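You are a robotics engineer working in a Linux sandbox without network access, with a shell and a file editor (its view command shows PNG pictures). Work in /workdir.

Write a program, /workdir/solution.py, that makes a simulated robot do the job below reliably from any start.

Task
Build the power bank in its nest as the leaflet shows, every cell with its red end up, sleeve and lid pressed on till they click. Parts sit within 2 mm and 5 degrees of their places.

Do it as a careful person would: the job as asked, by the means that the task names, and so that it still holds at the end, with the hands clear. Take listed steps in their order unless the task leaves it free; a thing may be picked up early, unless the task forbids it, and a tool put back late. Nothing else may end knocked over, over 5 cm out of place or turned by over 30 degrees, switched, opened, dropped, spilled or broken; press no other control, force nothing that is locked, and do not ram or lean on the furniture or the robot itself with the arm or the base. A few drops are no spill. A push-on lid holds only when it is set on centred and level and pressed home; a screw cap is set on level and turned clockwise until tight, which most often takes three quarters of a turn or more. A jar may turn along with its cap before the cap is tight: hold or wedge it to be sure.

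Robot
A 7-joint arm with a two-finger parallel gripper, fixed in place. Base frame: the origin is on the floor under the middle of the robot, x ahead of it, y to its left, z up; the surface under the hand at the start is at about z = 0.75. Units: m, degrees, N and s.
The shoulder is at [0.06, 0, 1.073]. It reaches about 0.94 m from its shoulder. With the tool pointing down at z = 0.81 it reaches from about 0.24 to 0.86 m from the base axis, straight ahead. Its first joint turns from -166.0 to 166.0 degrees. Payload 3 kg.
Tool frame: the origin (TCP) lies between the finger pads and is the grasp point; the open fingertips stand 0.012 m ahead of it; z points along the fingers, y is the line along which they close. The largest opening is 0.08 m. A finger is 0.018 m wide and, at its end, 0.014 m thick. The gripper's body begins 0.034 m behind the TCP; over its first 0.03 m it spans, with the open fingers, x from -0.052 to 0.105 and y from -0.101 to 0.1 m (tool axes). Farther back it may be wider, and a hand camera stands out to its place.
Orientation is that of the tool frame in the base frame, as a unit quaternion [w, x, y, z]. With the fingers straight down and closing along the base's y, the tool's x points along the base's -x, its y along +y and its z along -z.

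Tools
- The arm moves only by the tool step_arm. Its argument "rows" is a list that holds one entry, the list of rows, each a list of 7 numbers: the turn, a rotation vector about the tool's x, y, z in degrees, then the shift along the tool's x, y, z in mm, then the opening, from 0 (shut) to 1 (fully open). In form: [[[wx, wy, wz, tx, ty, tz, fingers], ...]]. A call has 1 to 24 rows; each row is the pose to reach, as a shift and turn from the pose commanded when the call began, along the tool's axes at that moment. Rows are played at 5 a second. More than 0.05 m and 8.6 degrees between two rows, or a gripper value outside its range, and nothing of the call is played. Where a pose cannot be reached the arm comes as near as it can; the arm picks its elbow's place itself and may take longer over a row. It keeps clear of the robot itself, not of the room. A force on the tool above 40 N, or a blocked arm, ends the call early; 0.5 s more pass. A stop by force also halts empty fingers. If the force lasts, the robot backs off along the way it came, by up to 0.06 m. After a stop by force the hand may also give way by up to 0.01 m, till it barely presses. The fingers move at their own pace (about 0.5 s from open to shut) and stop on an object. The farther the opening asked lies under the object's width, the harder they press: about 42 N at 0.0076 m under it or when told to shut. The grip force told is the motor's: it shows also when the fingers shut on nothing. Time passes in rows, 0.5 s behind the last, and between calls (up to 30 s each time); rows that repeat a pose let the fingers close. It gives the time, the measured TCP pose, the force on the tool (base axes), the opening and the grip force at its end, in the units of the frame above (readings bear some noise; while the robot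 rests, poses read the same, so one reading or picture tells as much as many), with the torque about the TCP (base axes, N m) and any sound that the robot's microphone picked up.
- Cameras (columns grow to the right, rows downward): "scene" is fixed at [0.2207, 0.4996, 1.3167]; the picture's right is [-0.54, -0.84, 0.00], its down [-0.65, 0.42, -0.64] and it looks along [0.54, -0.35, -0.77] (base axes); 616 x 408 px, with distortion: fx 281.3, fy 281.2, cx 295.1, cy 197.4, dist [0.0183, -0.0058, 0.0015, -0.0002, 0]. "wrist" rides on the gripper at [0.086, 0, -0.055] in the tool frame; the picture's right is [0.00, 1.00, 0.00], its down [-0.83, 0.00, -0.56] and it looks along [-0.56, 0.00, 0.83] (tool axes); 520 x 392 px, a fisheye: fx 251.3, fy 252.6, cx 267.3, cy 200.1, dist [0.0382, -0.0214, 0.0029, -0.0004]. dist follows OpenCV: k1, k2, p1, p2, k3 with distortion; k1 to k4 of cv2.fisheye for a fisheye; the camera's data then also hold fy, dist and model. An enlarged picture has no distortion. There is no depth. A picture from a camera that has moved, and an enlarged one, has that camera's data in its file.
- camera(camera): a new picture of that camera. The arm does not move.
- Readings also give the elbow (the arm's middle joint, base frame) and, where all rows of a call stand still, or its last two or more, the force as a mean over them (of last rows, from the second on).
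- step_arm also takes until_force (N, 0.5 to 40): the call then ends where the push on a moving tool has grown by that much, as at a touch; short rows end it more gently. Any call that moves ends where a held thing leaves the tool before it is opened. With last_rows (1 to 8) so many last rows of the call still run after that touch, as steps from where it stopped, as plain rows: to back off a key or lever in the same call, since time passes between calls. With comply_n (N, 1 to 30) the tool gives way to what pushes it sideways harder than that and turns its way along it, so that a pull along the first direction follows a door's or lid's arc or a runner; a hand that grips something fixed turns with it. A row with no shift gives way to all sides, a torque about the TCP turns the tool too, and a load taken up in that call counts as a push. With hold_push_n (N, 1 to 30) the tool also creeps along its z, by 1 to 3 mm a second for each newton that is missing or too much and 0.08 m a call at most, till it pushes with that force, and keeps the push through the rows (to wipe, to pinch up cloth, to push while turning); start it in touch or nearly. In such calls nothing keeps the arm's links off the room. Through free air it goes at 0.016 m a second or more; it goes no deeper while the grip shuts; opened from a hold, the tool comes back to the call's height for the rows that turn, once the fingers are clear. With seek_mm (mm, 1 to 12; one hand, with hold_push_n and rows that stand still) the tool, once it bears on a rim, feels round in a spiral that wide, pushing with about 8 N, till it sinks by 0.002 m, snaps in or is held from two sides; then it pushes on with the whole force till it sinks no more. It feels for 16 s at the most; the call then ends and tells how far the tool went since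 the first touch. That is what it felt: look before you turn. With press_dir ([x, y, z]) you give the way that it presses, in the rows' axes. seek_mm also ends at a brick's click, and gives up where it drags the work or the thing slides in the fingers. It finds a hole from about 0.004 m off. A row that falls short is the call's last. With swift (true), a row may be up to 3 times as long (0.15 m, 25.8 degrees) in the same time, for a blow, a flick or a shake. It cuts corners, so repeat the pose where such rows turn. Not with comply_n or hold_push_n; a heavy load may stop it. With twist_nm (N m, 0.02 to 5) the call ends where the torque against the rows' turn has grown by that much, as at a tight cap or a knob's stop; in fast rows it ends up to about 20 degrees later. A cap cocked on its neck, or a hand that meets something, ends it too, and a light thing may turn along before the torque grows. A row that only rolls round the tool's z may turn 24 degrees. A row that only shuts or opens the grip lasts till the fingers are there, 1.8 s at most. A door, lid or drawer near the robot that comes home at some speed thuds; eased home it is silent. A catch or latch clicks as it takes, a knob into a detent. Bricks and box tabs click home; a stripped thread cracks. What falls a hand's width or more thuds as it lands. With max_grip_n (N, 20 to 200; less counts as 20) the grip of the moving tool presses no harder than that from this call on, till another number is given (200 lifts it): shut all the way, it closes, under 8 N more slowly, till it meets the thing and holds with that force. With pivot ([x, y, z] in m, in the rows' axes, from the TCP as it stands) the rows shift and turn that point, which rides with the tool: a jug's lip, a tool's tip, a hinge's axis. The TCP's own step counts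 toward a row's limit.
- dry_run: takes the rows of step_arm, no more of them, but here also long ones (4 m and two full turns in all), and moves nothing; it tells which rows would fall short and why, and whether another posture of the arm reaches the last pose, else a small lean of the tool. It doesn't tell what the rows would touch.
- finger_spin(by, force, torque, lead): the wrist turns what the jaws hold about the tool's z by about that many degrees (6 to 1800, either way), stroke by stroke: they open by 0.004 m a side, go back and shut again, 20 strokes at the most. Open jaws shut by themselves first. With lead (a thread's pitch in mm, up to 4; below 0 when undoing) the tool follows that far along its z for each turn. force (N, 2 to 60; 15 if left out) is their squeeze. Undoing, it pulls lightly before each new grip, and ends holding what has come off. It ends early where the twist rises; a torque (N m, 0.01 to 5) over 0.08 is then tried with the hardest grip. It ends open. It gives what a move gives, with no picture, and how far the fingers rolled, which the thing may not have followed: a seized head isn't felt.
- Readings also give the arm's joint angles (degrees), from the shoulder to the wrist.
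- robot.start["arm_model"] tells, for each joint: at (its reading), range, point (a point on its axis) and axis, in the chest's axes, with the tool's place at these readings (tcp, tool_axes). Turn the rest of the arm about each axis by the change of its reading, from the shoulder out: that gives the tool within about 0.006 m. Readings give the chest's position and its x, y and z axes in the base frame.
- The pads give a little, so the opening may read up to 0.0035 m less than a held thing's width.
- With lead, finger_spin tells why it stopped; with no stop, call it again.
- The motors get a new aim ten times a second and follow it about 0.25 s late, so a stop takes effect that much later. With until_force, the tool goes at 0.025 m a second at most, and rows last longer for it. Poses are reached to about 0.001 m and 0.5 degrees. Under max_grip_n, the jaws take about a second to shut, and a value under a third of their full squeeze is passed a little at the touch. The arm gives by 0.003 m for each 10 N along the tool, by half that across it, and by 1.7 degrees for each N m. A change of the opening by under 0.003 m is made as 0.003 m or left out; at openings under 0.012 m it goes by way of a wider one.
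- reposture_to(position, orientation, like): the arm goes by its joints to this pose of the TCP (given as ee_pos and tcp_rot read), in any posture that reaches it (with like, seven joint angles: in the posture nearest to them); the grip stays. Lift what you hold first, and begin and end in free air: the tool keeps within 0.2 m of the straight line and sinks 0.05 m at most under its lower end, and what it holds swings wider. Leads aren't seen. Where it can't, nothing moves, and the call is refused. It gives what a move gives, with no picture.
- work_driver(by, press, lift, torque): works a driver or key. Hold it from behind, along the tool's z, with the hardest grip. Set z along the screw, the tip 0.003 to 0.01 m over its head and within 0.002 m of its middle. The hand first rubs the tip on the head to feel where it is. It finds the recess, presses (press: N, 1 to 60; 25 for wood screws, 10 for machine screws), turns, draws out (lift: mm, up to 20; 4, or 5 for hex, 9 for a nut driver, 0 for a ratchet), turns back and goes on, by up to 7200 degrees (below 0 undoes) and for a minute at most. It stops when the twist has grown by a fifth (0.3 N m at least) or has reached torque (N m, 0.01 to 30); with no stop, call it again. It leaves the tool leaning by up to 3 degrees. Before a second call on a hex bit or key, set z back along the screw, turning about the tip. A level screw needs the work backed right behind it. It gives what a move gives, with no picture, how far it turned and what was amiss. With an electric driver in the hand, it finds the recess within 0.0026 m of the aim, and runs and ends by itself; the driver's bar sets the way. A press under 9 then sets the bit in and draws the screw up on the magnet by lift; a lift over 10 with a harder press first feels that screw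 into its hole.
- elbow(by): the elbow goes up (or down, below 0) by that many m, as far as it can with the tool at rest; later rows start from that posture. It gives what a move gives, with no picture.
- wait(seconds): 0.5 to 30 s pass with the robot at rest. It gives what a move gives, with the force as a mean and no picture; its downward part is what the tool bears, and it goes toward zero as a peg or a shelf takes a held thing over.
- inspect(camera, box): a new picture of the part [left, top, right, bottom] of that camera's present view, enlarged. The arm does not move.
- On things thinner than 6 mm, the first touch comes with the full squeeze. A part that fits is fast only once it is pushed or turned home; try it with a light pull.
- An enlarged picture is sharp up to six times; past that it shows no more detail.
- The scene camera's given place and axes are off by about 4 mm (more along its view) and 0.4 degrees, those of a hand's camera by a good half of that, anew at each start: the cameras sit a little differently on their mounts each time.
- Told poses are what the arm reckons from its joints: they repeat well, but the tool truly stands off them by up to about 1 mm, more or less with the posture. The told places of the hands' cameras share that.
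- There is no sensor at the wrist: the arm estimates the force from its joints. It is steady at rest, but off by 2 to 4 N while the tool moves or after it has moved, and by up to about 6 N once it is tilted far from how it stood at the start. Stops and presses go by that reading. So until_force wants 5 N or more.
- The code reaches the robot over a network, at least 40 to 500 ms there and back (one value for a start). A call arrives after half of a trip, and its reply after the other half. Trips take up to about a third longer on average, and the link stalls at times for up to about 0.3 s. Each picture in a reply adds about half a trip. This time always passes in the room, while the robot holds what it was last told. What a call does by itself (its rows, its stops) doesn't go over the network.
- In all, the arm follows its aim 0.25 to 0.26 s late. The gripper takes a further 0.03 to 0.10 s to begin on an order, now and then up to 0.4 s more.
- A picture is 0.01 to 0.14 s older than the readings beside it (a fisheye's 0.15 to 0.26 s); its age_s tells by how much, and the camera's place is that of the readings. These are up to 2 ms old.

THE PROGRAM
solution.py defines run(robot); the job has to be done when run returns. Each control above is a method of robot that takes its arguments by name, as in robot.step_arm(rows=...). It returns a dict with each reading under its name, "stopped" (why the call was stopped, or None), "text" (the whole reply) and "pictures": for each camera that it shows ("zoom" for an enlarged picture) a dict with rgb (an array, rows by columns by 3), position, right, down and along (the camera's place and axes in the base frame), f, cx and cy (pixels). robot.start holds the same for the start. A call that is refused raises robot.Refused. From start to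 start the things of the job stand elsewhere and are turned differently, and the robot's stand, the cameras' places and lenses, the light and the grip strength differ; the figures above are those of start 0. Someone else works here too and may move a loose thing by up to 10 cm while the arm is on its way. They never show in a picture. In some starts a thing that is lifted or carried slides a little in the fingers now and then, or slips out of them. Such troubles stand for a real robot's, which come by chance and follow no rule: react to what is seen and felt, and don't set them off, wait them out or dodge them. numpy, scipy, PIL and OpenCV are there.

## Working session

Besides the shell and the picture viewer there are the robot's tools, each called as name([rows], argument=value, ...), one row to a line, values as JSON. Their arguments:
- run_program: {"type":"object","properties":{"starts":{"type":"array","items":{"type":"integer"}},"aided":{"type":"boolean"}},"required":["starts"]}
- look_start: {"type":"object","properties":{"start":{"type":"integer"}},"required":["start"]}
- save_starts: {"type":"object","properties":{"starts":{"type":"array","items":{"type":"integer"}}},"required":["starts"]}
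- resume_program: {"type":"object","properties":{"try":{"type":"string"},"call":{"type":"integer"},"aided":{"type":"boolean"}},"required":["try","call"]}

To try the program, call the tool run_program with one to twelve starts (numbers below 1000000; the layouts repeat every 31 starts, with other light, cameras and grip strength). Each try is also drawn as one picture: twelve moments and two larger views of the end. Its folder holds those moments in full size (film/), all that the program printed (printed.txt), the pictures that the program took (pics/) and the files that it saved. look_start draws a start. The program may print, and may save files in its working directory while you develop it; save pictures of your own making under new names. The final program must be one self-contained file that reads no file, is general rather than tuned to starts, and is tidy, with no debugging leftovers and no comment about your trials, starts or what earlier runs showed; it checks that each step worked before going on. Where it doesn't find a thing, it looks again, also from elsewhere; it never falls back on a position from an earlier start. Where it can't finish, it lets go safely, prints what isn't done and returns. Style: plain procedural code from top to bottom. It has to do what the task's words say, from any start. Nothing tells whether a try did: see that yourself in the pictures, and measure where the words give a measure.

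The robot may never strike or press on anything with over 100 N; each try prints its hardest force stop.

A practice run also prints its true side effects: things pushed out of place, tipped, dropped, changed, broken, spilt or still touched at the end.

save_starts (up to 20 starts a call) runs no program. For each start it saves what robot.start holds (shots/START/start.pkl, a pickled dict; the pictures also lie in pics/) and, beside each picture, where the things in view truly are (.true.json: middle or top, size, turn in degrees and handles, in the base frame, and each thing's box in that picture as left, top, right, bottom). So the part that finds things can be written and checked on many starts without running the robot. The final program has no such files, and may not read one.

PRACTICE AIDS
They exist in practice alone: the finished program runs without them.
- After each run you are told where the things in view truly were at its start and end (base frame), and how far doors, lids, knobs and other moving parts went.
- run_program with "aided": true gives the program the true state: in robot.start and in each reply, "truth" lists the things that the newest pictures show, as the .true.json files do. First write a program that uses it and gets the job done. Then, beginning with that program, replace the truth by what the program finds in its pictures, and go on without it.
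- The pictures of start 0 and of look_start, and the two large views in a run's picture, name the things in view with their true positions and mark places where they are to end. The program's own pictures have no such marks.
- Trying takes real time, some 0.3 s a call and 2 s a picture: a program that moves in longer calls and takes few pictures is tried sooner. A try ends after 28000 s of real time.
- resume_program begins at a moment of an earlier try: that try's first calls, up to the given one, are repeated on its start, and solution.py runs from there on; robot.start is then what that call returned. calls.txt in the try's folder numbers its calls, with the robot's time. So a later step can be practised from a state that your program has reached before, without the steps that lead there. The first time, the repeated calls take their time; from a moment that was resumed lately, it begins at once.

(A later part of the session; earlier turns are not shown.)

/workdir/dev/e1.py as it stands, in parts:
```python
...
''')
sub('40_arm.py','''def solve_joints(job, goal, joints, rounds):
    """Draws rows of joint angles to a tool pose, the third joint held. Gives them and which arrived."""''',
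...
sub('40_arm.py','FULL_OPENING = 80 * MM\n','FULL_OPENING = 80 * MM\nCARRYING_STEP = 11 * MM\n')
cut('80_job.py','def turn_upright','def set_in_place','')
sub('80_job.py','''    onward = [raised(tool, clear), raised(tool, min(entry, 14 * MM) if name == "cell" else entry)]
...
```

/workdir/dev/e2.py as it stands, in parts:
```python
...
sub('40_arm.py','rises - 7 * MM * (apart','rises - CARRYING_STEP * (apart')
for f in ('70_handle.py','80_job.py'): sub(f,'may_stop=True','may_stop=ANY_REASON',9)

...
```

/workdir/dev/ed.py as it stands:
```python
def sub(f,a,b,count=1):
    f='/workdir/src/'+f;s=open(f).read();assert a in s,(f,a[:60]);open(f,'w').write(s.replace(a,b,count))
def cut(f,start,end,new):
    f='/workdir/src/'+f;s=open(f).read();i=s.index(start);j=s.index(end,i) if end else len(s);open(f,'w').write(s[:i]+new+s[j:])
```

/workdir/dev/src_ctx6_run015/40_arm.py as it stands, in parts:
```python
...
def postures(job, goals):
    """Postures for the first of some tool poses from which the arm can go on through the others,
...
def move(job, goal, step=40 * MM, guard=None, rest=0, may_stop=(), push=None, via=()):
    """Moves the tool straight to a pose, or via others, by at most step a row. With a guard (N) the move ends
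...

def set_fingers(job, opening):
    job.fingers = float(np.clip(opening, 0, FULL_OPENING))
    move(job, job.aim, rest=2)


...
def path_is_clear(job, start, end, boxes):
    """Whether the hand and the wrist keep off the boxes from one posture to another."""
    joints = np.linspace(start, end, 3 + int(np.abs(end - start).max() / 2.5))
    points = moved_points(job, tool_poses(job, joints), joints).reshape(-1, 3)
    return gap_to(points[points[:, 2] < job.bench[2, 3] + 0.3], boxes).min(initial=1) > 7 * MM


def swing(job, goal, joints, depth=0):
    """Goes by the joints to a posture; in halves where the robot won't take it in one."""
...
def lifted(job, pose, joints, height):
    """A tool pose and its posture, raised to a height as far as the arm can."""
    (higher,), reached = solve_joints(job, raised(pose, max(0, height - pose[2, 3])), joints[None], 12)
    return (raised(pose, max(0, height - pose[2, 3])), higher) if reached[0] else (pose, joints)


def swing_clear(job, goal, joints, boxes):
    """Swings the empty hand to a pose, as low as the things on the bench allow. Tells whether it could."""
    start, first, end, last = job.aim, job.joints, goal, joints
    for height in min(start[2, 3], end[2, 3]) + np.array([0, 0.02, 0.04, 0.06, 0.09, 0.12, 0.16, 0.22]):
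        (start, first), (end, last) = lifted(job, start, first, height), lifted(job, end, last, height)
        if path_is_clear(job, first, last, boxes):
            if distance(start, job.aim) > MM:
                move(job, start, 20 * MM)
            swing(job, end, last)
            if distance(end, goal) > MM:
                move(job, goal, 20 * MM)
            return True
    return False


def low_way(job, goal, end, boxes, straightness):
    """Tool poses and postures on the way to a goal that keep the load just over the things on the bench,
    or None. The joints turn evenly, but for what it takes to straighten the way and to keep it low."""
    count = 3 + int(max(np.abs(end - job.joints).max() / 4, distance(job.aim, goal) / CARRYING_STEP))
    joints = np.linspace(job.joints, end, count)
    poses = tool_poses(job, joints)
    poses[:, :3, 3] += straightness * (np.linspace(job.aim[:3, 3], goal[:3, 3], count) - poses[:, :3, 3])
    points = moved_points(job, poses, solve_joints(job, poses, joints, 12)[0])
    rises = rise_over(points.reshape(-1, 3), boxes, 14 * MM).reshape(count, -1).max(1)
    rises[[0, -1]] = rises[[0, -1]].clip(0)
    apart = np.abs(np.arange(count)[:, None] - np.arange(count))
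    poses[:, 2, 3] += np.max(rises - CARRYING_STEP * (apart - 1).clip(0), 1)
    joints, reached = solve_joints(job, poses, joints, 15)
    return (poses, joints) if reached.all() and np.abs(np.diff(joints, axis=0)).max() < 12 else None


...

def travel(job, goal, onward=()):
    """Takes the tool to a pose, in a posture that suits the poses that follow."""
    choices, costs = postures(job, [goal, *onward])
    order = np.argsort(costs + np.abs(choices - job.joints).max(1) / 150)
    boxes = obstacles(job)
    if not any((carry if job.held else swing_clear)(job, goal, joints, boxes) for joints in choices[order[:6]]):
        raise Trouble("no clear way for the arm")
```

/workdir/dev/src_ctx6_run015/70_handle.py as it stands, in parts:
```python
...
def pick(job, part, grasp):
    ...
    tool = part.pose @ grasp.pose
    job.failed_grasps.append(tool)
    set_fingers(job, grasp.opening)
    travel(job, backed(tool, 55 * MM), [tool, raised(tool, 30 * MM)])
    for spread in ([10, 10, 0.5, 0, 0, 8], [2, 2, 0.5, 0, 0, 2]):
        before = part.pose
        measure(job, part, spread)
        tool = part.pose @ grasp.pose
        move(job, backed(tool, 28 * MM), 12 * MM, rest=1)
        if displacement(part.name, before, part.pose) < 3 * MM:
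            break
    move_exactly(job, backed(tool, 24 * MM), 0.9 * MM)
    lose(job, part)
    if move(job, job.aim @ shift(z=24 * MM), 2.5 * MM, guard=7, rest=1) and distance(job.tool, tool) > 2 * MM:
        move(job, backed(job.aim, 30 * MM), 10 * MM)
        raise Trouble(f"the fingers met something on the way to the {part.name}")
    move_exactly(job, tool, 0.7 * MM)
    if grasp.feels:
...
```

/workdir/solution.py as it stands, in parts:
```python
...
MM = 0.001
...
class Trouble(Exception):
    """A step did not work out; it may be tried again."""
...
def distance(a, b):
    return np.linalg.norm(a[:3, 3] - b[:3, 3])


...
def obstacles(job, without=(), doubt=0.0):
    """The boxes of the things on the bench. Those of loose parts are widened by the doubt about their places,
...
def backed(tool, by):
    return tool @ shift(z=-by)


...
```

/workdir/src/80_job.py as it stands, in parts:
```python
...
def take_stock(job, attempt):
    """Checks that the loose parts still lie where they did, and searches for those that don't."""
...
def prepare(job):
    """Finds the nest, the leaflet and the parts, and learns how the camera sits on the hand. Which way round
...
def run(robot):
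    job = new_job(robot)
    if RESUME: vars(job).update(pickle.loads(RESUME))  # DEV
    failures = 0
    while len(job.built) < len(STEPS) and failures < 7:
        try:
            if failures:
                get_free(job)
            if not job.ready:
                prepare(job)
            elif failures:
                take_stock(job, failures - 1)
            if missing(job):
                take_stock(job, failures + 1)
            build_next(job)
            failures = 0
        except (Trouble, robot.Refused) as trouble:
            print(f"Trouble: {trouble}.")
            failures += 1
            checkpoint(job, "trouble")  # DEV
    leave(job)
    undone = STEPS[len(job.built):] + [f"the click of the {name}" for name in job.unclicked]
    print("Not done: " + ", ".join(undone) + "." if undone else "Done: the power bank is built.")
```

```bash
cd /workdir; cat src/55_find.py src/57_search.py
```

```text
# ---------------------------------------------------------------- finding things

ON_ITS_FACE = turn("z", 90) @ turn("x", 90)
ON_ITS_SIDE = ON_ITS_FACE @ turn("z", 90)
# The ways a part may rest: its attitude, the height of what it rests on, and the length, width
# and height of the face that it then shows from above, in mm.
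RESTS = {"plate": [(np.eye(4), 11, 69, 47, 1.5), (np.eye(4), 0, 69, 47, 1.5)],
         "spacer": [(np.eye(4), 0, 69, 47, 20)],
         "cell": [(ON_ITS_FACE, 3.8, 65, 18.4, 9.2), (ON_ITS_FACE, 0, 65, 18.4, 9.2)],
         "cap": [(np.eye(4), 0, 69, 47, 12)],
         "board": [(np.eye(4), 0, 56, 36, 1.2)],
         "sleeve": [(ON_ITS_FACE, 0, 72, 73, 53), (np.eye(4), 0, 75, 53, 72), (ON_ITS_SIDE, 0, 72, 51, 75)],
         "lid": [(np.eye(4), 0, 75, 53, 11)]}


def resting_pose(name, attitude):
    """The pose of a part that rests in this attitude on the origin."""
    points = apply(attitude, points_of(name))
    low, high = points.min(0), points.max(0)
    return shift(*-(low + high)[:2] / 2, -(low[2] if name != "cell" else -CELL_RADIUS)) @ attitude


def laid_flat(view, frame, xs, ys):
    """The picture's colours on a grid in the frame's plane, and where they show."""
    points = apply(frame, np.stack([*np.meshgrid(xs, ys), np.zeros((len(ys), len(xs)))], -1))
    pixels = project(view, points)
    blocked = hidden(points.reshape(-1, 3), view.pose[:3, 3], view.boxes, 3 * MM).reshape(len(ys), len(xs))
    return colours_at(view, pixels), in_picture(view, pixels) & ~blocked


def tint(name, colours, white):
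    """How much colours look like those of a part, from 0 to 1; glare makes them pale."""
    red, green, blue = np.moveaxis(np.log((colours + 8) / (white + 8)), -1, 0)
    dark = -(red + green + blue) / 3
    if name == "plate":
        likeness = np.minimum(green - red, green - blue + 0.08) / 0.12
    elif name == "cap":
        likeness = np.minimum(red - green + np.minimum(blue - green, 0), red - blue) / 0.22
    elif name == "cell":
        likeness = np.minimum(red - green + 0.05, blue - green) / 0.2
    elif name == "spacer":
        likeness = np.minimum((dark - 0.2) / 0.5, 2 - np.abs(blue - red) / 0.2)
    elif name == "sleeve":
        likeness = np.minimum(2 - (np.abs(red - green) + np.abs(blue - green)) / 0.12, (1.4 - dark) / 0.5)
    else:
        likeness = np.minimum(np.minimum(blue - green, blue - red) / 0.1, (dark + 0.1) / 0.2)
    return np.clip(likeness, 0, 1).astype(np.float32)


def stencil(rectangles, angle, grid):
    """A filter that averages over some rectangles (x, y, length, width), turned by an angle."""
    reach = int(max(np.hypot(abs(x) + length / 2, abs(y) + width / 2) for x, y, length, width in rectangles) / grid) + 2
    line = np.arange(-reach, reach + 1) * grid
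    spots = np.stack(np.meshgrid(line, line), -1) @ turn("z", angle)[:2, :2]
    cover = sum(np.prod(np.clip((np.array([length, width]) / 2 - np.abs(spots - [x, y])) / grid + 0.5, 0, 1), -1)
                for x, y, length, width in rectangles)
    return (cover / cover.sum()).astype(np.float32)


def averaged(image, rectangles, angle, grid):
    return cv2.filter2D(image, -1, stencil(rectangles, angle, grid), borderType=cv2.BORDER_CONSTANT)


def bench_in(job, views):
    """Where the row of cells puts the bench frame, and how clearly the row shows."""
    grid, level = 4 * MM, job.bench[2, 3]
    xs, ys = np.arange(-0.6, 1.1, grid), np.arange(-1.0, 1.0, grid)
    purple, seen = 0, 1e-3
    for view in views:
        colours, shown = laid_flat(view, shift(z=level + 15 * MM), xs, ys)
        white = np.median(view.image[view.image.min(2) >= np.percentile(view.image.min(2), 70)], 0)
        purple, seen = purple + shown * tint("cell", colours, white), seen + shown.astype(np.float32)
    middle = np.mean(RACK_SLOTS, 0)
    cells = [(0, y - middle[1], 45 * MM, 14 * MM) for _, y in RACK_SLOTS]
    gaps = [(0, RACK_PITCH * i, 45 * MM, 8 * MM) for i in range(-3, 4)]
    best = (0.0, job.bench)
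    for angle in range(0, 180, 3):
        score = averaged(purple / seen, cells, angle, grid) - averaged(purple / seen, gaps, angle, grid)
        row, column = np.unravel_index(score.argmax(), score.shape)
        if score[row, column] > best[0]:
            rack = shift(xs[column], ys[row], level) @ turn("z", angle)
            facing = 0 if rack[:3, 0] @ (rack[:3, 3] - job.shoulder) > 0 else 180
            best = score[row, column], rack @ turn("z", facing) @ shift(*-middle)
    return best


def rectangles_in(job, views, name, face, area, count):
    """The likeliest places on the bench of a level face (length, width, height) with a part's colour."""
    grid, (length, width, height) = 2 * MM, face
    xs, ys = (np.arange(low - 0.05, high + 0.05, grid) for low, high in area)
    slopes, colour, seen = [], 0, 1e-3
    for view in views:
        colours, shown = laid_flat(view, job.bench @ shift(z=height), xs, ys)
        soft = cv2.GaussianBlur(np.sqrt(colours + 8), (0, 0), 0.8)
        gx, gy = (cv2.Sobel(soft, -1, *order, scale=1 / 8) for order in ((1, 0), (0, 1)))
        slopes.append([np.sum(a * b, -1) * shown for a, b in ((gx, gx), (gx, gy), (gy, gy))])
        colour, seen = np.maximum(colour, shown * tint(name, colours, view.white)), seen + shown.astype(np.float32)

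    def edges_across(angle):
        c, s = np.cos(np.radians(angle)), np.sin(np.radians(angle))
        total = 0
        for xx, xy, yy in slopes:
            across = c * c * xx + 2 * c * s * xy + s * s * yy
            strength = np.sqrt(np.maximum(0, 3 * across - 2 * (xx + yy)))
            total = total + strength / (strength + 0.25)
        return (total / np.maximum(seen, 1)).astype(np.float32)

    angles, scores = np.arange(0, 180, 6), []
    edges = [edges_across(angle) for angle in angles]
    for i, angle in enumerate(angles):
        ends = averaged(edges[i], [(side * length / 2, 0, 3 * MM, 0.9 * width) for side in (-1, 1)], angle, grid)
        sides = averaged(edges[i - 15], [(0, side * width / 2, 0.9 * length, 3 * MM) for side in (-1, 1)], angle, grid)
        inside = averaged(colour, [(0, 0, length - 6 * MM, width - 6 * MM)], angle, grid)
        scores.append(np.sqrt(np.maximum(ends * sides, 0)) * (0.3 + inside))
    score, which = np.max(scores, 0)[25:-25, 25:-25], np.argmax(scores, 0)[25:-25, 25:-25]
    x, y = np.meshgrid(xs[25:-25], ys[25:-25])
    if name != "nest":
        score[(np.abs(x) < 0.04) & (np.abs(y) < 0.05)] = 0
    found = []
    while len(found) < count and score.max() > 0.08:
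        at = np.unravel_index(score.argmax(), score.shape)
        found.append(job.bench @ shift(x[at], y[at]) @ turn("z", angles[which[at]]))
        score[np.hypot(x - x[at], y - y[at]) < 0.4 * width + 5 * MM] = 0
    return found


def colour_matches(views, name, pose):
    """For each picture that shows a part, how much of the part has its colour just inside its outline."""
    if name == "nest":
        return [1.0]
    middle, half = BODIES[name][0]
    points = box_points(np.zeros(3), half, 8 * MM)
    points = apply(pose, middle + 0.86 * points[np.sum(np.abs(points) > half - 1e-9, 1) > 1])
    matches = []
    for view in views:
        pixels = project(view, points)
        shown = in_picture(view, pixels) & ~hidden(points, view.pose[:3, 3], view.boxes)
        if shown.mean() > 0.25:
            matches.append(tint(name, colours_at(view, pixels)[shown], view.white).mean())
    return matches or [0.0]


def weighed(views, name, pose, spread):
    """Fits a part in each picture by itself. Gives the part with the mean of the better fits and a score."""
    fits = [fit_part([view], name, pose, spread) for view in views
            if in_picture(view, project(view, pose[:3, 3])) and not hidden(pose[None, :3, 3], view.pose[:3, 3], view.boxes)[0]]
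    fits = sorted(fits, key=lambda fit: -fit[1])[:2] or [(pose, 0.0)]
    good = [vector_of(inverse(pose) @ fitted) for fitted, support in fits if support >= fits[0][1] - 0.1]
    part = part_of(name, pose @ step_of(np.mean(good, 0)))
    part.score = np.mean([support for _, support in fits]) * min(1, 0.45 + max(colour_matches(views, name, part.pose)))
    if name == "cell":
        part.score *= 0.8 + 0.25 * top_redness(views, part.pose)
    return part


def floor_under(job, name, place):
    """The height of what a part would rest on at a place: the cells' rack, the plate's rest or the bench."""
    spot = apply(inverse(job.bench), place[:3, 3])[:2]
    if name == "cell" and np.all(np.abs(spot - np.mean(RACK_SLOTS, 0)) < [0.04, 0.1]):
        return RACK_HEIGHT
    return REST_HEIGHT if name == "plate" and np.linalg.norm(spot - PLATE_REST) < 0.03 else 0


def candidates_in(job, views, name, count):
    """Places where pictures of the bench seem to show a part lying level, each with a score."""
    candidates = []
    for attitude, base, length, width, height in RESTS[name]:
        face = np.array([length, width, base + height]) * MM
        for place in rectangles_in(job, views, name, face, ((-0.22, 0.19), (-0.39, 0.44)), count + 2):
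            for way in {"sleeve": (0, 90), "cell": (0, 180)}.get(name, (0,)):
                pose = place @ turn("z", way) @ shift(z=base * MM) @ resting_pose(name, attitude)
                if abs(floor_under(job, name, place) - base * MM) < MM:
                    candidates.append(weighed(views, name, pose, [3.5, 3.5, 0, 0, 0, 4]))
    return candidates


def place_is_taken(job, part):
    core = (apply(part.pose, points_of(part.name)) - middle_of(part)) * 0.6 + middle_of(part)
    twins = [box for other in job.built if other.name == part.name for box in boxes_of(other.name, other.pose)]
    return gap_to(core, loose_boxes(job) + twins).min() < 0


def missing(job):
    """The names of the parts that are still to be built in and whose places aren't known."""
    names = STEPS[len(job.built):]
    for part in job.loose:
        names.remove(part.name)
    return names


def survey(job, views):
    """Finds the parts that lie about on the bench."""
    job.loose = []
    candidates = [part for name in set(STEPS) for part in candidates_in(job, views, name, STEPS.count(name))]
    for part in sorted(candidates, key=lambda part: -part.score):
        if part.name in missing(job) and part.score > 0.45 and not place_is_taken(job, part):
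            job.loose.append(part)
    print("survey", [(p.name, round(p.score, 2)) for p in job.loose]); compare(job)  # DEV


def find_leaflet(job, views):
    """Finds the leaflet's foot in the bench frame, by the dark line under it."""
    aways, clearest = np.arange(0.1, 0.29, 0.002), 0
    for way in range(-20, 21):
        dips = []
        for view in views:
            colours, shown = laid_flat(view, job.bench @ turn("z", way), aways, np.arange(-0.18, 0.18, 0.004))
            dip = ndimage.gaussian_filter1d(np.log(colours.mean(-1) + 8), 1.5, axis=1, order=2)
            dips.append(np.ma.array(dip, mask=ndimage.binary_dilation(~shown, iterations=3)))
        line = np.ma.median(np.ma.concatenate(dips), 0).filled(0)
        if line.max() > clearest:
            clearest, job.leaflet = line.max(), turn("z", way) @ shift(aways[line.argmax()])
    print("leaflet", round(clearest, 3), job.leaflet[:2, 3], round(heading(job.leaflet[:3, 0])))  # DEV


def with_white(job, view):
    """Notes the colour of the bare bench in a view."""
    colours, shown = laid_flat(view, job.bench, np.arange(-0.2, 0.18, 0.01), np.arange(-0.25, 0.25, 0.01))
    view.white = np.median(colours[shown], 0) if shown.any() else np.full(3, 180, np.float32)
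    return view


def overview(job, attempt):
    """Pictures of the whole bench from three sides; from a little elsewhere at each attempt."""
    set_fingers(job, FULL_OPENING)
    stack = [(job.nest @ shift(z=part.pose[2, 3] - job.nest[2, 3] + 10 * MM), np.array([36, 25, 45]) * MM)
             for part in job.built[-1:]]
    views, swerve = [], (0, 25, -25)[attempt % 3]
    for y, bearing, away in ((-0.1, -75, 0.36), (0.02, 15, 0.4), (0.15, 85, 0.36)):
        point = apply(job.bench, [-0.02, y, 0])
        if go_to_look(job, point, heading(job.bench[:3, 0]) + bearing + swerve, -10, away):
            views.append(with_white(job, seen_past(look(job), stack)))
    if not views:
        raise Trouble("the arm can't get to where it would see the bench")
    return views


def look_round(job):
    """Gives pictures of the surroundings, more of them each time."""
    pictures = job.robot.start["pictures"]
    fixed, first = view_of(pictures["scene"]), view_of(pictures["wrist"])
    first.boxes = hand_boxes(first.told @ inverse(job.mount), FULL_OPENING)
    yield [fixed, first]
    yield [first]
    yield [fixed]
    for bearing in (0, 50, -50, 100):
        goal = shift(*job.shoulder[:2], job.bench[2, 3] + 0.33) @ turn("z", bearing) @ shift(0.5) @ DOWN
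        for joints in postures(job, [goal])[0][:1]:
            swing(job, goal, joints)
            yield [look(job)]


def find_nest(job):
    """Finds the bench by its row of cells and then the nest on it. Gives pictures of the bench."""
    for attempt, views in enumerate(look_round(job)):
        clearness, bench = bench_in(job, views)
        print("bench", round(clearness, 2), bench[:2, 3], round(heading(bench[:3, 0])))  # DEV
        if clearness < 0.3:
            continue
        job.bench, job.nest = bench, bench @ turn("z", 90)
        views = overview(job, attempt)
        places = rectangles_in(job, views, "nest", np.array([75, 53, 17]) * MM, ((-0.05, 0.05), (-0.05, 0.05)), 3)
        nests = [weighed(views, "nest", place, [4, 4, 1, 0, 0, 4]) for place in places]
        nest = max(nests, key=lambda nest: nest.score - distance(nest.pose, bench) / 0.2, default=None)
        if nest and nest.score > 0.3:
            flip = 0 if nest.pose[:3, 0] @ job.nest[:3, 0] > 0 else 180
            job.nest = shift(*nest.pose[:2, 3], bench[2, 3]) @ turn("z", heading(nest.pose[:3, 0]) + flip)
            job.bench = job.nest @ turn("z", -90)
            note("nest", job.nest, nest.score)  # DEV
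            return views
    raise Trouble("the nest was not found")


# ---------------------------------------------------------------- searching for a part in any attitude

LOOKALIKES = {"cap": "cell", "board": "lid", "lid": "board"}


def colour_map(job, view, name):
    """How much each pixel speaks for a part being there, or against it. Known parts may hide it,
    and those of its own colour tell nothing."""
    likeness = tint(name, cv2.GaussianBlur(view.image, (0, 0), 2), view.white) - 0.4
    for part in job.built + job.loose:
        outline = cv2.convexHull(project(view, corners_of(part.name, part.pose, MM)).astype(np.int32))
        covered = cv2.fillConvexPoly(np.zeros(likeness.shape, np.uint8), outline, 1) > 0
        likeness[covered] = likeness[covered].clip(-0.1, 0 if part.name in (name, LOOKALIKES.get(name)) else 1)
    return cv2.GaussianBlur(likeness, (0, 0), 6)


def patches_of(half):
    """The middles of patches that cover a box, and their normals, as long as the patches are large."""
    counts = np.maximum(1, np.round(half / (4.5 * MM))).astype(int)
    middles, normals = [], []
    for axis in range(3):
        lines = [((np.arange(count) + 0.5) / count * 2 - 1) * size for count, size in zip(counts, half)]
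        lines[axis] = np.array([-1, 1]) * half[axis]
        middles.append(np.stack(np.meshgrid(*lines), -1).reshape(-1, 3))
        normals.append(np.tile(np.eye(3)[axis] * np.prod(np.delete(half / counts, axis)), (len(middles[-1]), 1)))
    return np.concatenate(middles), np.concatenate(normals)


def poses_by_colour(job, views, name, point):
    """Draws random poses round a point toward those whose outline covers most of the part's colour.
    Gives the best few that differ."""
    points = points_of(name)[points_of(name)[:, 2] < (2 * MM if name == "board" else 1)]
    middle, half = (points.max(0) + points.min(0)) / 2, np.ptp(points, axis=0) / 2
    patches, normals = patches_of(half)
    maps = [colour_map(job, view, name) for view in views]

    def scores_of(places, turns):
        axes = turns.as_matrix().transpose(0, 2, 1)
        spots, total = patches @ axes + places[:, None], 0
        for view, likeness in zip(views, maps):
            pixels = project(view, spots).astype(np.float32)
            facing = np.abs(np.sum(normals @ axes * unit(view.pose[:3, 3] - places)[:, None], -1))
            total = total + np.sum(facing * cv2.remap(likeness, pixels[..., 0], pixels[..., 1], cv2.INTER_LINEAR), 1)
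        return total - 0.2 * np.maximum(0, job.bench[2, 3] - spots[..., 2].min(1))

    random = np.random.default_rng(0)
    places = random.uniform([*point[:2] - 0.06, job.bench[2, 3]], [*point[:2] + 0.06, point[2] + 0.04], (4000, 3))
    turns = Rotation.from_quat(random.normal(size=(4000, 4)))
    scores = scores_of(places, turns)
    for count, stride in ((400, 1), (200, 0.5), (100, 0.25), (60, 0.1)):
        best = np.argsort(-scores)[:count]
        places, turns, scores = places[best], turns[best], scores[best]
        for _ in range(25):
            tried_places = places + random.normal(0, 6 * MM * stride, (count, 3))
            tried_turns = Rotation.from_rotvec(random.normal(0, 0.3 * stride, (count, 3))) * turns
            tried = scores_of(tried_places, tried_turns)
            better = (tried > scores) & (np.abs(tried_places - point)[:, :2].max(1) < 0.07)
            places[better], turns[better], scores[better] = tried_places[better], tried_turns[better], tried[better]
    poses = []
    for i in np.argsort(-scores):
        pose = pose_of(places[i], turns[i].as_matrix())
        if scores[i] > 0 and all(gap_to(apply(pose, patches), [(other, half)]).max() > 4 * MM for other in poses):
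            poses.append(pose)
    return [way @ shift(*-middle) for pose in poses[:3] for way in (pose, pose @ turn("y", 180))]


def lettering_lean(view, pose):
    """Above 0 if the two lines of lettering on the sleeve stand upright along its z, the shorter over
    the longer; below 0 if they stand on their heads; 0 if they can't be read."""
    toward = unit(apply(inverse(pose), view.pose[:3, 3]))[1]
    face = pose @ shift(0, np.sign(toward) * 26.5 * MM, 36 * MM) @ turn("x", 90)
    colours, shown = laid_flat(view, face, np.arange(-31, 31, 0.25) * MM, np.arange(-16, 16, 0.25) * MM)
    grey = cv2.GaussianBlur(colours.mean(-1), (0, 0), 1)
    ink = 1 - grey / ndimage.grey_closing(grey + 1e-3, 15)
    ink = ink > max(0.04, 0.35 * np.percentile(ink, 98))
    lower, upper = (np.nonzero(half)[1] for half in np.split(ink, 2))
    stray = ink[:16].sum() + ink[-16:].sum()
    if abs(toward) < 0.3 or not shown.all() or min(len(lower), len(upper)) < 400 or stray > 0.1 * ink.sum():
        return 0
    longer = np.ptp(np.percentile(lower, [2, 98])) / np.ptp(np.percentile(upper, [2, 98])) - 1
    print("lettering", round(longer, 2), len(lower), len(upper))  # DEV
    return longer if 0.07 < abs(longer) < 0.35 else 0


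def close_views(job, point, attempt):
    """Enlarged pictures of the surroundings of a point, from up to three sides that nothing hides it from."""
    around = point + np.array([[x, y, z] for x in (-1, 1) for y in (-1, 1) for z in (-0.4, 0.4)]) * 0.06
    boxes = [box for part in job.built for box in boxes_of(part.name, part.pose)]
    boxes = boxes if gap_to(point[None], boxes)[0] > 5 * MM else []
    views, used = [], []
    sides = np.array([20, 135, -100, 80, -45, 180, 50, -15, 110, -135]) + (0, 25, -25)[attempt % 3]
    for lean, side in ((lean, side) for lean in (0, 15, 28) for side in sides):
        tool = viewpoint(job, point, heading(point - job.shoulder) + side, lean, 0.21)
        fresh = len(views) < 3 and all(abs((side - other + 180) % 360 - 180) > 50 for other in used)
        if fresh and not hidden(point[None], (tool @ job.mount)[:3, 3], boxes)[0] and go_if_able(job, tool):
            views.append(with_white(job, look(job, around)))
            used.append(side)
    return views


def best_explanation(job, views, name, point, guesses):
    """The part in the pose that the pictures bear out best, if there is one that could be true."""
    solid, views = obstacles(job, job.built + job.loose), [among_parts(job, view) for view in views]
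    best, best_score = None, 0.55
    for guess in guesses + ([] if name == "sleeve" else poses_by_colour(job, views, name, point)):
        pose, _ = likeliest_fit(views, name, guess, ([2.5, 2.5, 2.5, 3, 3, 3], [7, 7, 7, 11, 11, 8]))
        if name == "cell" and top_redness(views, pose) < 0:
            pose = end_for_end(name, pose)
        pose, score = fit_part(views, name, pose, [1.5, 1.5, 1.5, 2, 2, 2], loose=2)
        support = score  # DEV
        if name == "cell":
            score *= min(1, 0.1 + np.mean([cell_match(view, pose) for view in views]))
        elif name != "sleeve":
            score *= min(1, 0.2 + 1.4 * np.mean(colour_matches(views, name, pose)))
            score -= 0.1 * (pose[2, 2] < 0)
        points = apply(pose, points_of(name))
        sunk = np.mean(rise_over(points, solid, -1.5 * MM) > 2 * MM)
        rests = sunk < 0.05 and gap_to(points, obstacles(job)).min() < 5 * MM
        print(f"   guess {middle_of(part_of(name, pose))} z {pose[:3, 2]} s {support:.2f} {score:.2f} {rests}")  # DEV
        if rests and score > best_score and not place_is_taken(job, part_of(name, pose)):
            best, best_score = pose, score
    if best is None:
        return None
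    if name == "sleeve" and (sum(lettering_lean(view, best) for view in views) or best[2, 2] + 0.7) < 0:
        best = end_for_end(name, best)
    return part_of(name, canonical(name, best))


def refit_neighbours(job, views, part):
    """Fits the loose parts beside a part anew, since it may have pushed them as it fell."""
    for other in job.loose:
        if gap_to(apply(part.pose, points_of(part.name)), boxes_of(other.name, other.pose)).min() < 25 * MM:
            past = [seen_past(among_parts(job, view, other), boxes_of(part.name, part.pose)) for view in views]
            pose, support = likeliest_fit(past, other.name, other.pose, ([2, 2, 0.5, 0, 0, 2], [10, 10, 0.5, 0, 0, 10]))
            note("neighbour " + other.name, pose, support, other.pose)  # DEV
            if support > 0.7:
                other.pose = pose


def search(job, views, name, attempt):
    """Looks closely at the places where a missing part may be: where pictures of the bench seem to show it,
    under where it was last seen, and in its seat. Gives it, or None."""
    leads = [part for part in candidates_in(job, views, name, missing(job).count(name) + sum(
        part.name == name for part in job.loose)) if part.score > 0.25 and not place_is_taken(job, part)]
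    last = job.last_seen.get(name)
    if last:
        for lead in leads:
            lead.score -= np.linalg.norm((middle_of(lead) - middle_of(last))[:2])
        leads.append(part_of(name, dropped(job, last)))
        leads[-1].score = 0.5
    if name == STEPS[len(job.built)]:
        leads.append(part_of(name, seat_of(job, name, last.pose if last else np.eye(4))))
        leads[-1].score = 0.4
    print("leads", name, [(middle_of(p).round(3).tolist(), round(p.score, 2)) for p in leads])  # DEV
    for _ in range(4):
        if not leads:
            break
        point = middle_of(max(leads, key=lambda lead: lead.score))
        near = [lead.pose for lead in leads if np.linalg.norm(middle_of(lead) - point) < 0.05]
        leads = [lead for lead in leads if np.linalg.norm(middle_of(lead) - point) > 0.03]
        close = close_views(job, point, attempt)
        keep_study(job, name, point, near, len(close))  # DEV
        part = best_explanation(job, close, name, point, near) if close else None
        if part:
            refit_neighbours(job, close, part)
            return part
    return None


def dropped(job, part):
    """The pose in which a part would first touch something if it fell straight down."""
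    return raised(part.pose, np.clip(rise_over(apply(part.pose, points_of(part.name)), obstacles(job)).max(), -0.3, 0))
```

```bash
cd /workdir; cat src/30_fit.py; cat dev/ed.py; cat dev/mock.py; cat dev/build.sh
```

```text
# ---------------------------------------------------------------- pictures and edge fitting

def view_of(picture, correction=np.eye(4)):
    """A picture with its camera's pose, as told and as corrected."""
    axes = np.stack([picture["right"], picture["down"], picture["along"]], 1)
    told = pose_of(picture["position"], Rotation.from_matrix(axes).as_matrix())
    return SimpleNamespace(image=np.asarray(picture["rgb"], np.float32), told=told, pose=told @ correction,
                           f=np.array([picture["f"], picture.get("fy", picture["f"])]),
                           centre=np.array([picture["cx"], picture["cy"]]), dist=picture.get("dist"),
                           fisheye=picture.get("model") == "fisheye", boxes=[])


def project(view, points):
    local = (np.asarray(points) - view.pose[:3, 3]) @ view.pose[:3, :3]
    flat, depth, k = local[..., :2], local[..., 2:], view.dist
    if view.fisheye:
        off = np.linalg.norm(flat, axis=-1, keepdims=True) + 1e-12
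        t = np.minimum(np.arctan2(off, depth), 1.6)
        flat = flat / off * t * (1 + k[0] * t**2 + k[1] * t**4 + k[2] * t**6 + k[3] * t**8)
    else:
        flat = np.clip(flat / np.maximum(depth, 1e-4), -2, 2)
        if k is not None:
            r2 = np.sum(flat**2, -1, keepdims=True)
            p = np.array([k[3], k[2]])
            flat = flat * (1 + k[0] * r2 + k[1] * r2**2 + k[4] * r2**3 + 2 * (flat @ p)[..., None]) + r2 * p
    return view.centre + view.f * flat


def in_picture(view, pixels, margin=2):
    size = np.array(view.image.shape[1::-1])
    inside = np.all((pixels > margin) & (pixels < size - 1 - margin), -1)
    if view.fisheye:
        inside &= np.linalg.norm((pixels - view.centre) / view.f, axis=-1) < 1.05
    return inside


def colours_at(view, pixels):
    flat = pixels.reshape(-1, pixels.shape[-2], 2).astype(np.float32)
    colours = cv2.remap(view.image, flat[..., 0], flat[..., 1], cv2.INTER_LINEAR, borderMode=cv2.BORDER_REPLICATE)
    return colours.reshape(*pixels.shape[:-1], 3)


def edge_profiles(view, name, pose, frame, reach):
    """For each visible piece of edge: how strong the picture's edges are across it, within reach (m),
    and how many pixels it moves across itself for a step of the part along and about the frame's axes."""
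    eye = view.pose[:3, 3]
    points = apply(pose, edge_pieces(name, apply(inverse(pose), eye)))
    pixels = project(view, points)
    keep = in_picture(view, pixels, 4).all(1) & (np.linalg.norm(pixels[:, 4] - pixels[:, 0], axis=1) > 1)
    for end in (0, 4):
        keep &= ~hidden(points[:, end], eye, boxes_of(name, pose), -0.4 * MM)
        keep &= ~hidden(points[:, end], eye, view.boxes)
    points, pixels = points[keep], pixels[keep]
    if len(points) < 4:
        return None
    scale = view.f[0] / np.linalg.norm(pose[:3, 3] - eye)
    span = int(np.ceil(reach * scale)) + 4
    tangents = unit(np.gradient(pixels, axis=1))
    normals = np.stack([-tangents[..., 1], tangents[..., 0]], -1)
    offsets = np.arange(-2 * span, 2 * span + 1) / 2
    strips = colours_at(view, pixels[:, :, None] + normals[:, :, None] * offsets[:, None]).mean(1)
    slopes = ndimage.gaussian_filter1d(np.sqrt(strips + 8), 1.6, axis=1, order=1)
    strength = np.linalg.norm(slopes, axis=-1)
    middle = points[:, 2]
    moves = [np.broadcast_to(axis, middle.shape) for axis in frame[:3, :3].T]
    moves += [np.cross(axis, middle - frame[:3, 3]) for axis in frame[:3, :3].T]
    rates = np.stack([np.sum((project(view, middle + 1e-5 * move) - pixels[:, 2]) * normals[:, 2], -1) / 1e-5
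                      for move in moves], 1)
    return SimpleNamespace(strength=strength, span=span, rates=rates, scale=scale, points=points)


def edge_peaks(profile):
    """Sub-pixel offsets of the profiles' samples, and the weights of those that are peaks."""
    s = profile.strength
    before, after = np.roll(s, 1, 1), np.roll(s, -1, 1)
    peak = (s > before) & (s >= after) & (s > 0.03)
    peak[:, [0, -1]] = False
    fine = np.where(peak, 0.5 * (before - after) / np.minimum(before - 2 * s + after, -1e-9), 0)
    return (np.arange(s.shape[1]) + fine) / 2 - profile.span, peak * s / (s + 0.15)


def promising_steps(profiles, spread, reach):
    """Of many random steps, those that lay most pieces on edges: blurred ones first, then ever sharper ones."""
    random, best, chosen = np.random.default_rng(0), np.zeros((1, 6)), [np.zeros(6)]
    for share in (1, 0.35, 0.12):
        steps = random.choice(best, 2500) + random.uniform(-share, share, (2500, 6)) * spread
        steps, scores = steps.clip(-spread, spread), 0
        for profile in profiles:
            blur = max(1.5, 0.16 * share * reach * profile.scale)
            strength = ndimage.gaussian_filter1d(profile.strength / (profile.strength + 0.25), blur, axis=1)
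            index = np.rint(2 * (steps @ profile.rates.T + profile.span)).astype(int)
            scores = scores + strength[np.arange(len(strength)), index.clip(0, strength.shape[1] - 1)].sum(1)
        best = steps[np.argsort(-scores)[:60]]
        chosen += list(best[:4])
    return chosen


def settle_on_edges(profiles, step, spread, widths, expected=np.zeros(6), noise=0.4 * MM):
    """Draws the step onto the nearest edges, against a pull toward the expected step.
    Gives the step and, for each piece, its miss (m), its edge's weight and how well it fits."""
    peaks = [edge_peaks(profile) for profile in profiles]
    rates = np.concatenate([profile.rates / profile.scale for profile in profiles])
    for width in widths:
        aims, weights = [], []
        for profile, (offsets, weight) in zip(profiles, peaks):
            miss = (offsets - (profile.rates @ step)[:, None]) / profile.scale
            liking = weight / (1 + (miss / max(width, 0.6 / profile.scale))**2)**2
            rows, best = np.arange(len(miss)), liking.argmax(1)
            aims.append(offsets[rows, best] / profile.scale)
            weights.append(np.stack([liking[rows, best], weight[rows, best]]))
        aims, (liking, weight) = np.concatenate(aims), np.concatenate(weights, 1)
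        scaled = rates * spread
        normal = scaled.T @ (scaled * liking[:, None]) + noise**2 * np.eye(6)
        step = expected + spread * np.linalg.solve(normal, scaled.T @ ((aims - rates @ expected) * liking))
    return step, aims - rates @ step, weight, liking


def seen_past(view, boxes):
    """The same view with more things in the way."""
    return SimpleNamespace(**{**vars(view), "boxes": view.boxes + boxes})


def profiles_of(views, parts, motion, frame, reach):
    profiles = []
    for part in parts:
        others = [box for other in parts if other is not part for box in boxes_of(other.name, motion @ other.pose)]
        profiles += [edge_profiles(seen_past(view, others), part.name, motion @ part.pose, frame, reach)
                     for view in views]
    return [profile for profile in profiles if profile]


def fit_parts(views, parts, spread, frame=None, loose=0):
    """Fits the edges of parts, moved as one, to the pictures. spread: how far they may be off, along (mm)
    and about (degrees) the frame's axes; loose: what is allowed on top of that once they are caught.
    Gives the motion and the share of the visible edges that the pictures bear out."""
    to_si = np.array([MM] * 3 + [np.pi / 180] * 3)
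    spread, motion = np.array(spread, float) * to_si, np.eye(4)
    if frame is None:
        frame = pose_of(middle_of(parts[-1]))
    reach = np.linalg.norm(spread[:3]) + 0.04 * np.linalg.norm(spread[3:]) + 1.5 * MM
    profiles = profiles_of(views, parts, motion, frame, reach)
    if not profiles:
        return motion, 0.0
    tries = [settle_on_edges(profiles, step, spread, np.array([1.2, 0.8, 0.5, 0.4]) * MM)
             for step in promising_steps(profiles, spread, reach)]
    step = max(tries, key=lambda result: result[3].sum())[0]
    for _ in range(2):
        motion = frame @ step_of(step) @ inverse(frame) @ motion
        profiles = profiles_of(views, parts, motion, frame, 1.5 * MM)
        if not profiles:
            return motion, 0.0
        step, miss, weight, _ = settle_on_edges(profiles, np.zeros(6), spread + loose * to_si,
                                                np.array([0.6, 0.45, 0.35, 0.35]) * MM,
                                                vector_of(inverse(frame) @ inverse(motion) @ frame), 0.9 * MM)
    near = np.concatenate([np.full(len(p.rates), max(0.45 * MM, 0.8 / p.scale)) for p in profiles])
    support = np.sum(np.minimum(1, weight / 0.4) * (np.abs(miss) < near)) / max(len(miss), 12)
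    return frame @ step_of(step) @ inverse(frame) @ motion, float(support)


def fit_part(views, name, pose, spread, frame=None, loose=0):
    """The fitted pose of one part, and its support."""
    motion, support = fit_parts(views, [part_of(name, pose)], spread, frame, loose)
    return motion @ pose, support


def likeliest_fit(views, name, pose, spreads, frame=None):
    """Fits a part with ever wider spreads, and takes a wider fit only where it is clearly better."""
    best, best_support = pose, 0.0
    for spread, gain in zip(spreads, (0, 0.05, 0.12)):
        if best_support + gain < 1:
            fitted, support = fit_part(views, name, pose, spread, frame)
            if support > best_support + gain:
                best, best_support = fitted, support
    return best, best_support


def along_cell(view, pose, heights):
    """The colours of a cell's side at some heights (mm), four at each, and which of them show."""
    eye = apply(inverse(pose), view.pose[:3, 3])
    angles = np.radians(heading(eye) + np.array([-50, -25, 25, 50]))
    points = apply(pose, [[CELL_RADIUS * np.cos(a), CELL_RADIUS * np.sin(a), z * MM] for z in heights for a in angles])
    pixels = project(view, points)
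    return colours_at(view, pixels) + 6, in_picture(view, pixels) & ~hidden(points, view.pose[:3, 3], view.boxes)


def cell_match(view, pose):
    """How far a cell is purple along its body and red at its top end, where these show; from 0 to 1."""
    heights = np.array([4, 15, 25, 35, 45, 59.5, 61.5])
    colours, shown = along_cell(view, pose, heights)
    (red, green, blue), heights = colours.T, np.repeat(heights, 4)
    right = np.where(heights > 55, red > 1.35 * np.maximum(green, blue), blue > 1.2 * green)
    ends = shown & ((heights < 5) | (heights > 55))
    return min((right[shown].sum() + 1) / (shown.sum() + 1), 1.5 * (right[ends].sum() + 0.5) / (ends.sum() + 0.5))


def top_redness(views, pose):
    """How much redder a cell is at its top end than at its bottom end, where these show; from -1 to 1."""
    total, count = 0, 1e-3
    for view in views:
        colours, shown = along_cell(view, pose, [3, 5, 60, 62])
        red, green, blue = np.log(colours / view.white).T
        redness = np.clip((red - np.maximum(green, blue) - 0.2) / 0.4, -1, 1)
        total, count = total + (redness * shown) @ np.repeat([-1, 1], 8), count + shown.sum()
    return total / count


def sub(f,a,b,count=1):
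    f='/workdir/src/'+f;s=open(f).read();assert a in s,(f,a[:60]);open(f,'w').write(s.replace(a,b,count))
def cut(f,start,end,new):
    f='/workdir/src/'+f;s=open(f).read();i=s.index(start);j=s.index(end,i) if end else len(s);open(f,'w').write(s[:i]+new+s[j:])
# kinematics-only run of the planner on the saved layouts
import sys,os,time,json
os.environ['OMP_NUM_THREADS']='1';os.environ['OPENBLAS_NUM_THREADS']='1'
import glob,pickle,numpy as np
from kin import layout
G={}
for f in sorted(glob.glob('/workdir/src/*.py')):
    exec(compile(''.join(l if not l.rstrip().endswith('# DEV') else '\n' for l in open(f)),f,'exec'),G)
globals().update({k:v for k,v in G.items() if not k.startswith('__')})
def truth_pose(t):
    n = {'battery cell': 'cell'}.get(t['name'], t['name'].split()[-1])
    P = shift(*t['centre']) @ turn('z', t['yaw'])
    if t['tilt'] > 45: P = P @ turn('x', 90)
    return part_of(n, P @ shift(z=-t['size'][2] / 2))
def setup(s,seed=0):
    st=pickle.load(open(f'/workdir/shots/{s}/start.pkl','rb'));L=layout(s);rng=np.random.default_rng(s+100*seed)
    job=new_job(SimpleNamespace(start=st));job.log=[];job.hi=0;job.want=0
    job.bench=shift(*L['nest'][:2],.75)@turn('z',L['yaw']);job.nest=job.bench@turn('z',90)
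    job.leaflet=pickle.load(open('/workdir/dev/leaflets.pkl','rb'))[s] if s!=3 else turn('z',2)@shift(.22)
    job.loose=[truth_pose(L[n]) for n in ('spacer','cap','board','sleeve','lid')]+[part_of('plate',job.nest@shift(.165,.025,.011))]
    job.loose+=[part_of('cell',job.bench@shift(x,y,.013)@turn('z',rng.choice([90,-90]))@turn('x',90)@shift(z=-.0325)) for x,y in RACK_SLOTS]
    return job
def m_move(job,goal,*a,via=(),**k):
    for p in via: m_move(job,p)
    way=vector_of(inverse(job.aim)@goal)
    for t in np.linspace(0,1,4 if distance(job.aim,goal)>.02 else 2)[1:]:
        q,ok=solve_joints(job,job.aim@step_of(way*t),job.joints[None],14);job.joints=q[0]
    if not ok[0]: job.log.append('SHORT')
    job.aim=job.tool=goal
    if job.held: job.hi=max(job.hi,apply(job.tool@job.held.pose,points_of(job.held.name))[:,2].min()-.75)
    return False
def m_swing(job,goal,joints): job.aim=job.tool=goal;job.joints=joints;m_move(job,goal)
def m_fingers(job,o): job.fingers=o;job.opening=o if o>0 else job.want
op=G['pick']
def m_pick(job,part,grasp):
    job.want=grasp.width-MM;job.hi=0;job.log.append(f"{part.name[:3]}{'' if grasp.cost<1 else '~%.0f'%grasp.cost}");op(job,part,grasp)
def m_insert(job,mouth,seat,entry,clear):
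    h=release_height(job,seat);m_move(job,raised(tool_for(job,seat),entry+.007));m_move(job,raised(tool_for(job,seat),h));job.log[-1]+=f'>{h*1e3:.0f}^{job.hi*100:.0f}'
def m_press(job,part):
    G['move']=lambda *a,**k:m_move(*a,**k) or 'guard' in k
    touch_top(job,part,part.pose);G['move']=m_move;m_move(job,raised(job.aim,.056));job.clicks=1
def m_find(job,part):
    across = shift(*0.7 * (part.pose - camera_now(job).pose)[:2, 3], 15 * MM)
    if part.name != "cell" and not go_if_able(job, across @ job.aim): job.log.append('1view')
    return True
nop=lambda *a,**k:True
G.update(move=m_move,move_exactly=m_move,swing=m_swing,set_fingers=m_fingers,pick=m_pick,insert=m_insert,look=nop,measure=nop,measure_held=nop,look_at_nest=nop,find_in_nest=m_find,press_home=m_press)
if __name__=='__main__':
  for s in map(int,sys.argv[1:]):
    job=setup(s);t=time.time()
    try:
        for n in STEPS: build_next(job)
        leave(job)
    except Trouble as e: job.log.append(f'FAIL {n}: {e}')
    print(s,f'{time.time()-t:.0f}s',' '.join(job.log),flush=True)
#!/bin/bash
# build.sh [final]: concatenates src into solution.py; final strips the "# DEV" lines
cd /workdir
if [ "$1" = final ]; then cat src/*.py | grep -v '# DEV$' > solution.py; else cat src/*.py > solution.py; fi
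python3 -m py_compile solution.py && wc -l solution.py
```

```bash
cd /workdir/dev; cat > /tmp/e.py <<'EOF'
from ed import *
sub('40_arm.py','''def set_fingers(job, opening):''','''def approach(job, goal, step):
    """Moves the empty hand in among the things on the bench, and takes it back if it meets one."""
    start = job.aim
    if move(job, goal, step, guard=9, rest=1):
        move(job, start, 10 * MM)
        raise Trouble("the hand met something")


def set_fingers(job, opening):''')
cut('40_arm.py','def swing_clear(','def low_way(','''def swing_clear(job, goal, joints, boxes):
    """Swings the empty hand to a pose, over the things on the bench. Tells whether it could."""
    start, first, end, last = job.aim, job.joints, goal, joints
    for height in min(start[2, 3], end[2, 3]) + np.array([0, 0.02, 0.04, 0.06, 0.09, 0.12, 0.16, 0.22]):
        (start, first), (end, last) = lifted(job, start, first, height), lifted(job, end, last, height)
        if path_is_clear(job, first, last, boxes):
            if distance(start, job.aim) > MM:
                move(job, start, 20 * MM)
            swing(job, end, last)
            if distance(end, goal) > MM:
                approach(job, goal, 10 * MM)
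            return True
    return False


''')
cut('40_arm.py','def travel(',None,'''def travel(job, goal, onward=()):
    """Takes the tool to a pose, in a posture that suits the poses that follow. Where it can, the empty hand
    keeps higher than any loose part stands."""
    choices, costs = postures(job, [goal, *onward])
    order = np.argsort(costs + np.abs(choices - job.joints).max(1) / 150)
    known, anywhere = obstacles(job), [(job.bench, np.array([0.25, 0.45, 0.075]))]
    ways = [(carry, known)] if job.held else [(swing_clear, known + anywhere), (swing_clear, known)]
    if not any(way(job, goal, joints, boxes) for joints in choices[order[:6]] for way, boxes in ways):
        raise Trouble("no clear way for the arm")


''')
sub('70_handle.py','''        move(job, backed(tool, 28 * MM), 12 * MM, rest=1)
''','''        approach(job, backed(tool, 28 * MM), 6 * MM)
''')
sub('80_job.py','''            if not job.ready:
                prepare(job)
            elif failures:
                take_stock(job, failures - 1)
''','''            if job.ready:
                take_stock(job, failures)
            else:
                prepare(job)
''')
EOF
python /tmp/e.py; cd ..; dev/build.sh final; python dev/lint.py; awk 'length>120 {print FILENAME": "FNR": "length}' solution.py
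```

```text
2080 solution.py
shadow /shift x
shadow /shift y
shadow /prism at
shadow /block at
unused param /walls length
unused param /walls width
unused param /walls thickness
unused param /walls low
unused param /walls high
unused param /boxes_of pose
shadow /hidden leave
shadow /rise_over leave
unused param /hand_boxes tool
unused param /box_points spacing
shadow /points_of body
shadow /finger_points x
shadow /finger_points y
unused local /edge_profiles middle
shadow /edge_profiles move
unused param /profiles_of motion
unused param /profiles_of frame
unused param /profiles_of reach
unused local /profiles_of part
unused local /profiles_of others
unused local /along_cell angles
shadow /take_reading x
shadow /take_reading y
shadow /arm_frames i
unused local /postures bearing
shadow /swing x
shadow /swing y
unused param /corners_of margin
unused local /corners_of signs
shadow /solve_camera x
shadow /solve_camera/misfit x
shadow /calibrate turned
shadow /stencil/genexpr x
shadow /stencil/genexpr y
shadow /stencil/genexpr x
shadow /stencil/genexpr y
shadow /bench_in y
shadow /bench_in i
unused local /rectangles_in edges_across
shadow /rectangles_in i
shadow /rectangles_in x
shadow /rectangles_in y
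shadow /rectangles_in at
unused param /weighed spread
unused param /survey views
shadow /overview y
unused local /poses_by_colour middle
shadow /poses_by_colour i
shadow /lettering_lean lower
shadow /close_views x
shadow /close_views y
unused local /obstacles wider
unused param /hand_fits job
unused param /turned frame
shadow /free_places i
shadow /free_places x
shadow /free_places y
shadow /free_slots x
shadow /free_slots y
unused param /loose_boxes without
shadow /handier_move move
shadow /next_move move
unused param /in_the_way without
unused param /built name
shadow /seat_of x
shadow /seat_of y
unused local /seat_choices seat
unused globals []
long 259 122
long 965 127
long 1381 123
solution.py: 259: 122
solution.py: 965: 127
solution.py: 1381: 123Traceback (most recent call last):
  File "/tmp/e.py", line 1, in <module>
    from ed import *
ModuleNotFoundError: No module named 'ed'
```

```bash
cd /workdir/dev; PYTHONPATH=. python /tmp/e.py; cd ..; dev/build.sh final; awk 'length>120 {print FNR": "$0}' solution.py; grep -n "hand_fits(" src/*.py | cut -c1-150
```

```text
2090 solution.py
259:     outline = [(x * sign, z) for sign in (-1, 1) for x, z in ((0, 12), (4.5, 12), (7.7, 10.7), (9, 7.5), (9, 0), (9, -7))]
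975:             if in_picture(view, project(view, pose[:3, 3])) and not hidden(pose[None, :3, 3], view.pose[:3, 3], view.boxes)[0]]
1391:     failures = sum(distance(tool, other) < 8 * MM and abs(tool[:3, 1] @ other[:3, 1]) > 0.9 for other in job.failed_grasps)
src/50_look.py:44:    if not hand_fits(job, target, job.opening, obstacles(job), 12 * MM) or not len(postures(job, [target])[0]):
src/60_plan.py:37:def hand_fits(job, tool, opening, boxes, room=0.7 * MM):
src/60_plan.py:128:    if not all(hand_fits(job, backed(tool, by), grasp.opening, boxes) for by in (0, 20 * MM, 60 * MM)):
src/60_plan.py:138:    if not hand_fits(job, tool, grasp.width + 4 * MM, boxes, 0.3 * MM):
src/60_plan.py:325:                if not all(hand_fits(job, raised(start, height), 0, boxes) for height in (-3 * MM, 0.04)):
src/60_plan.py:329:                    if all(hand_fits(job, tool, 0, boxes) for tool in tools[2:]) and len(postures(job, tools)[0]):
```

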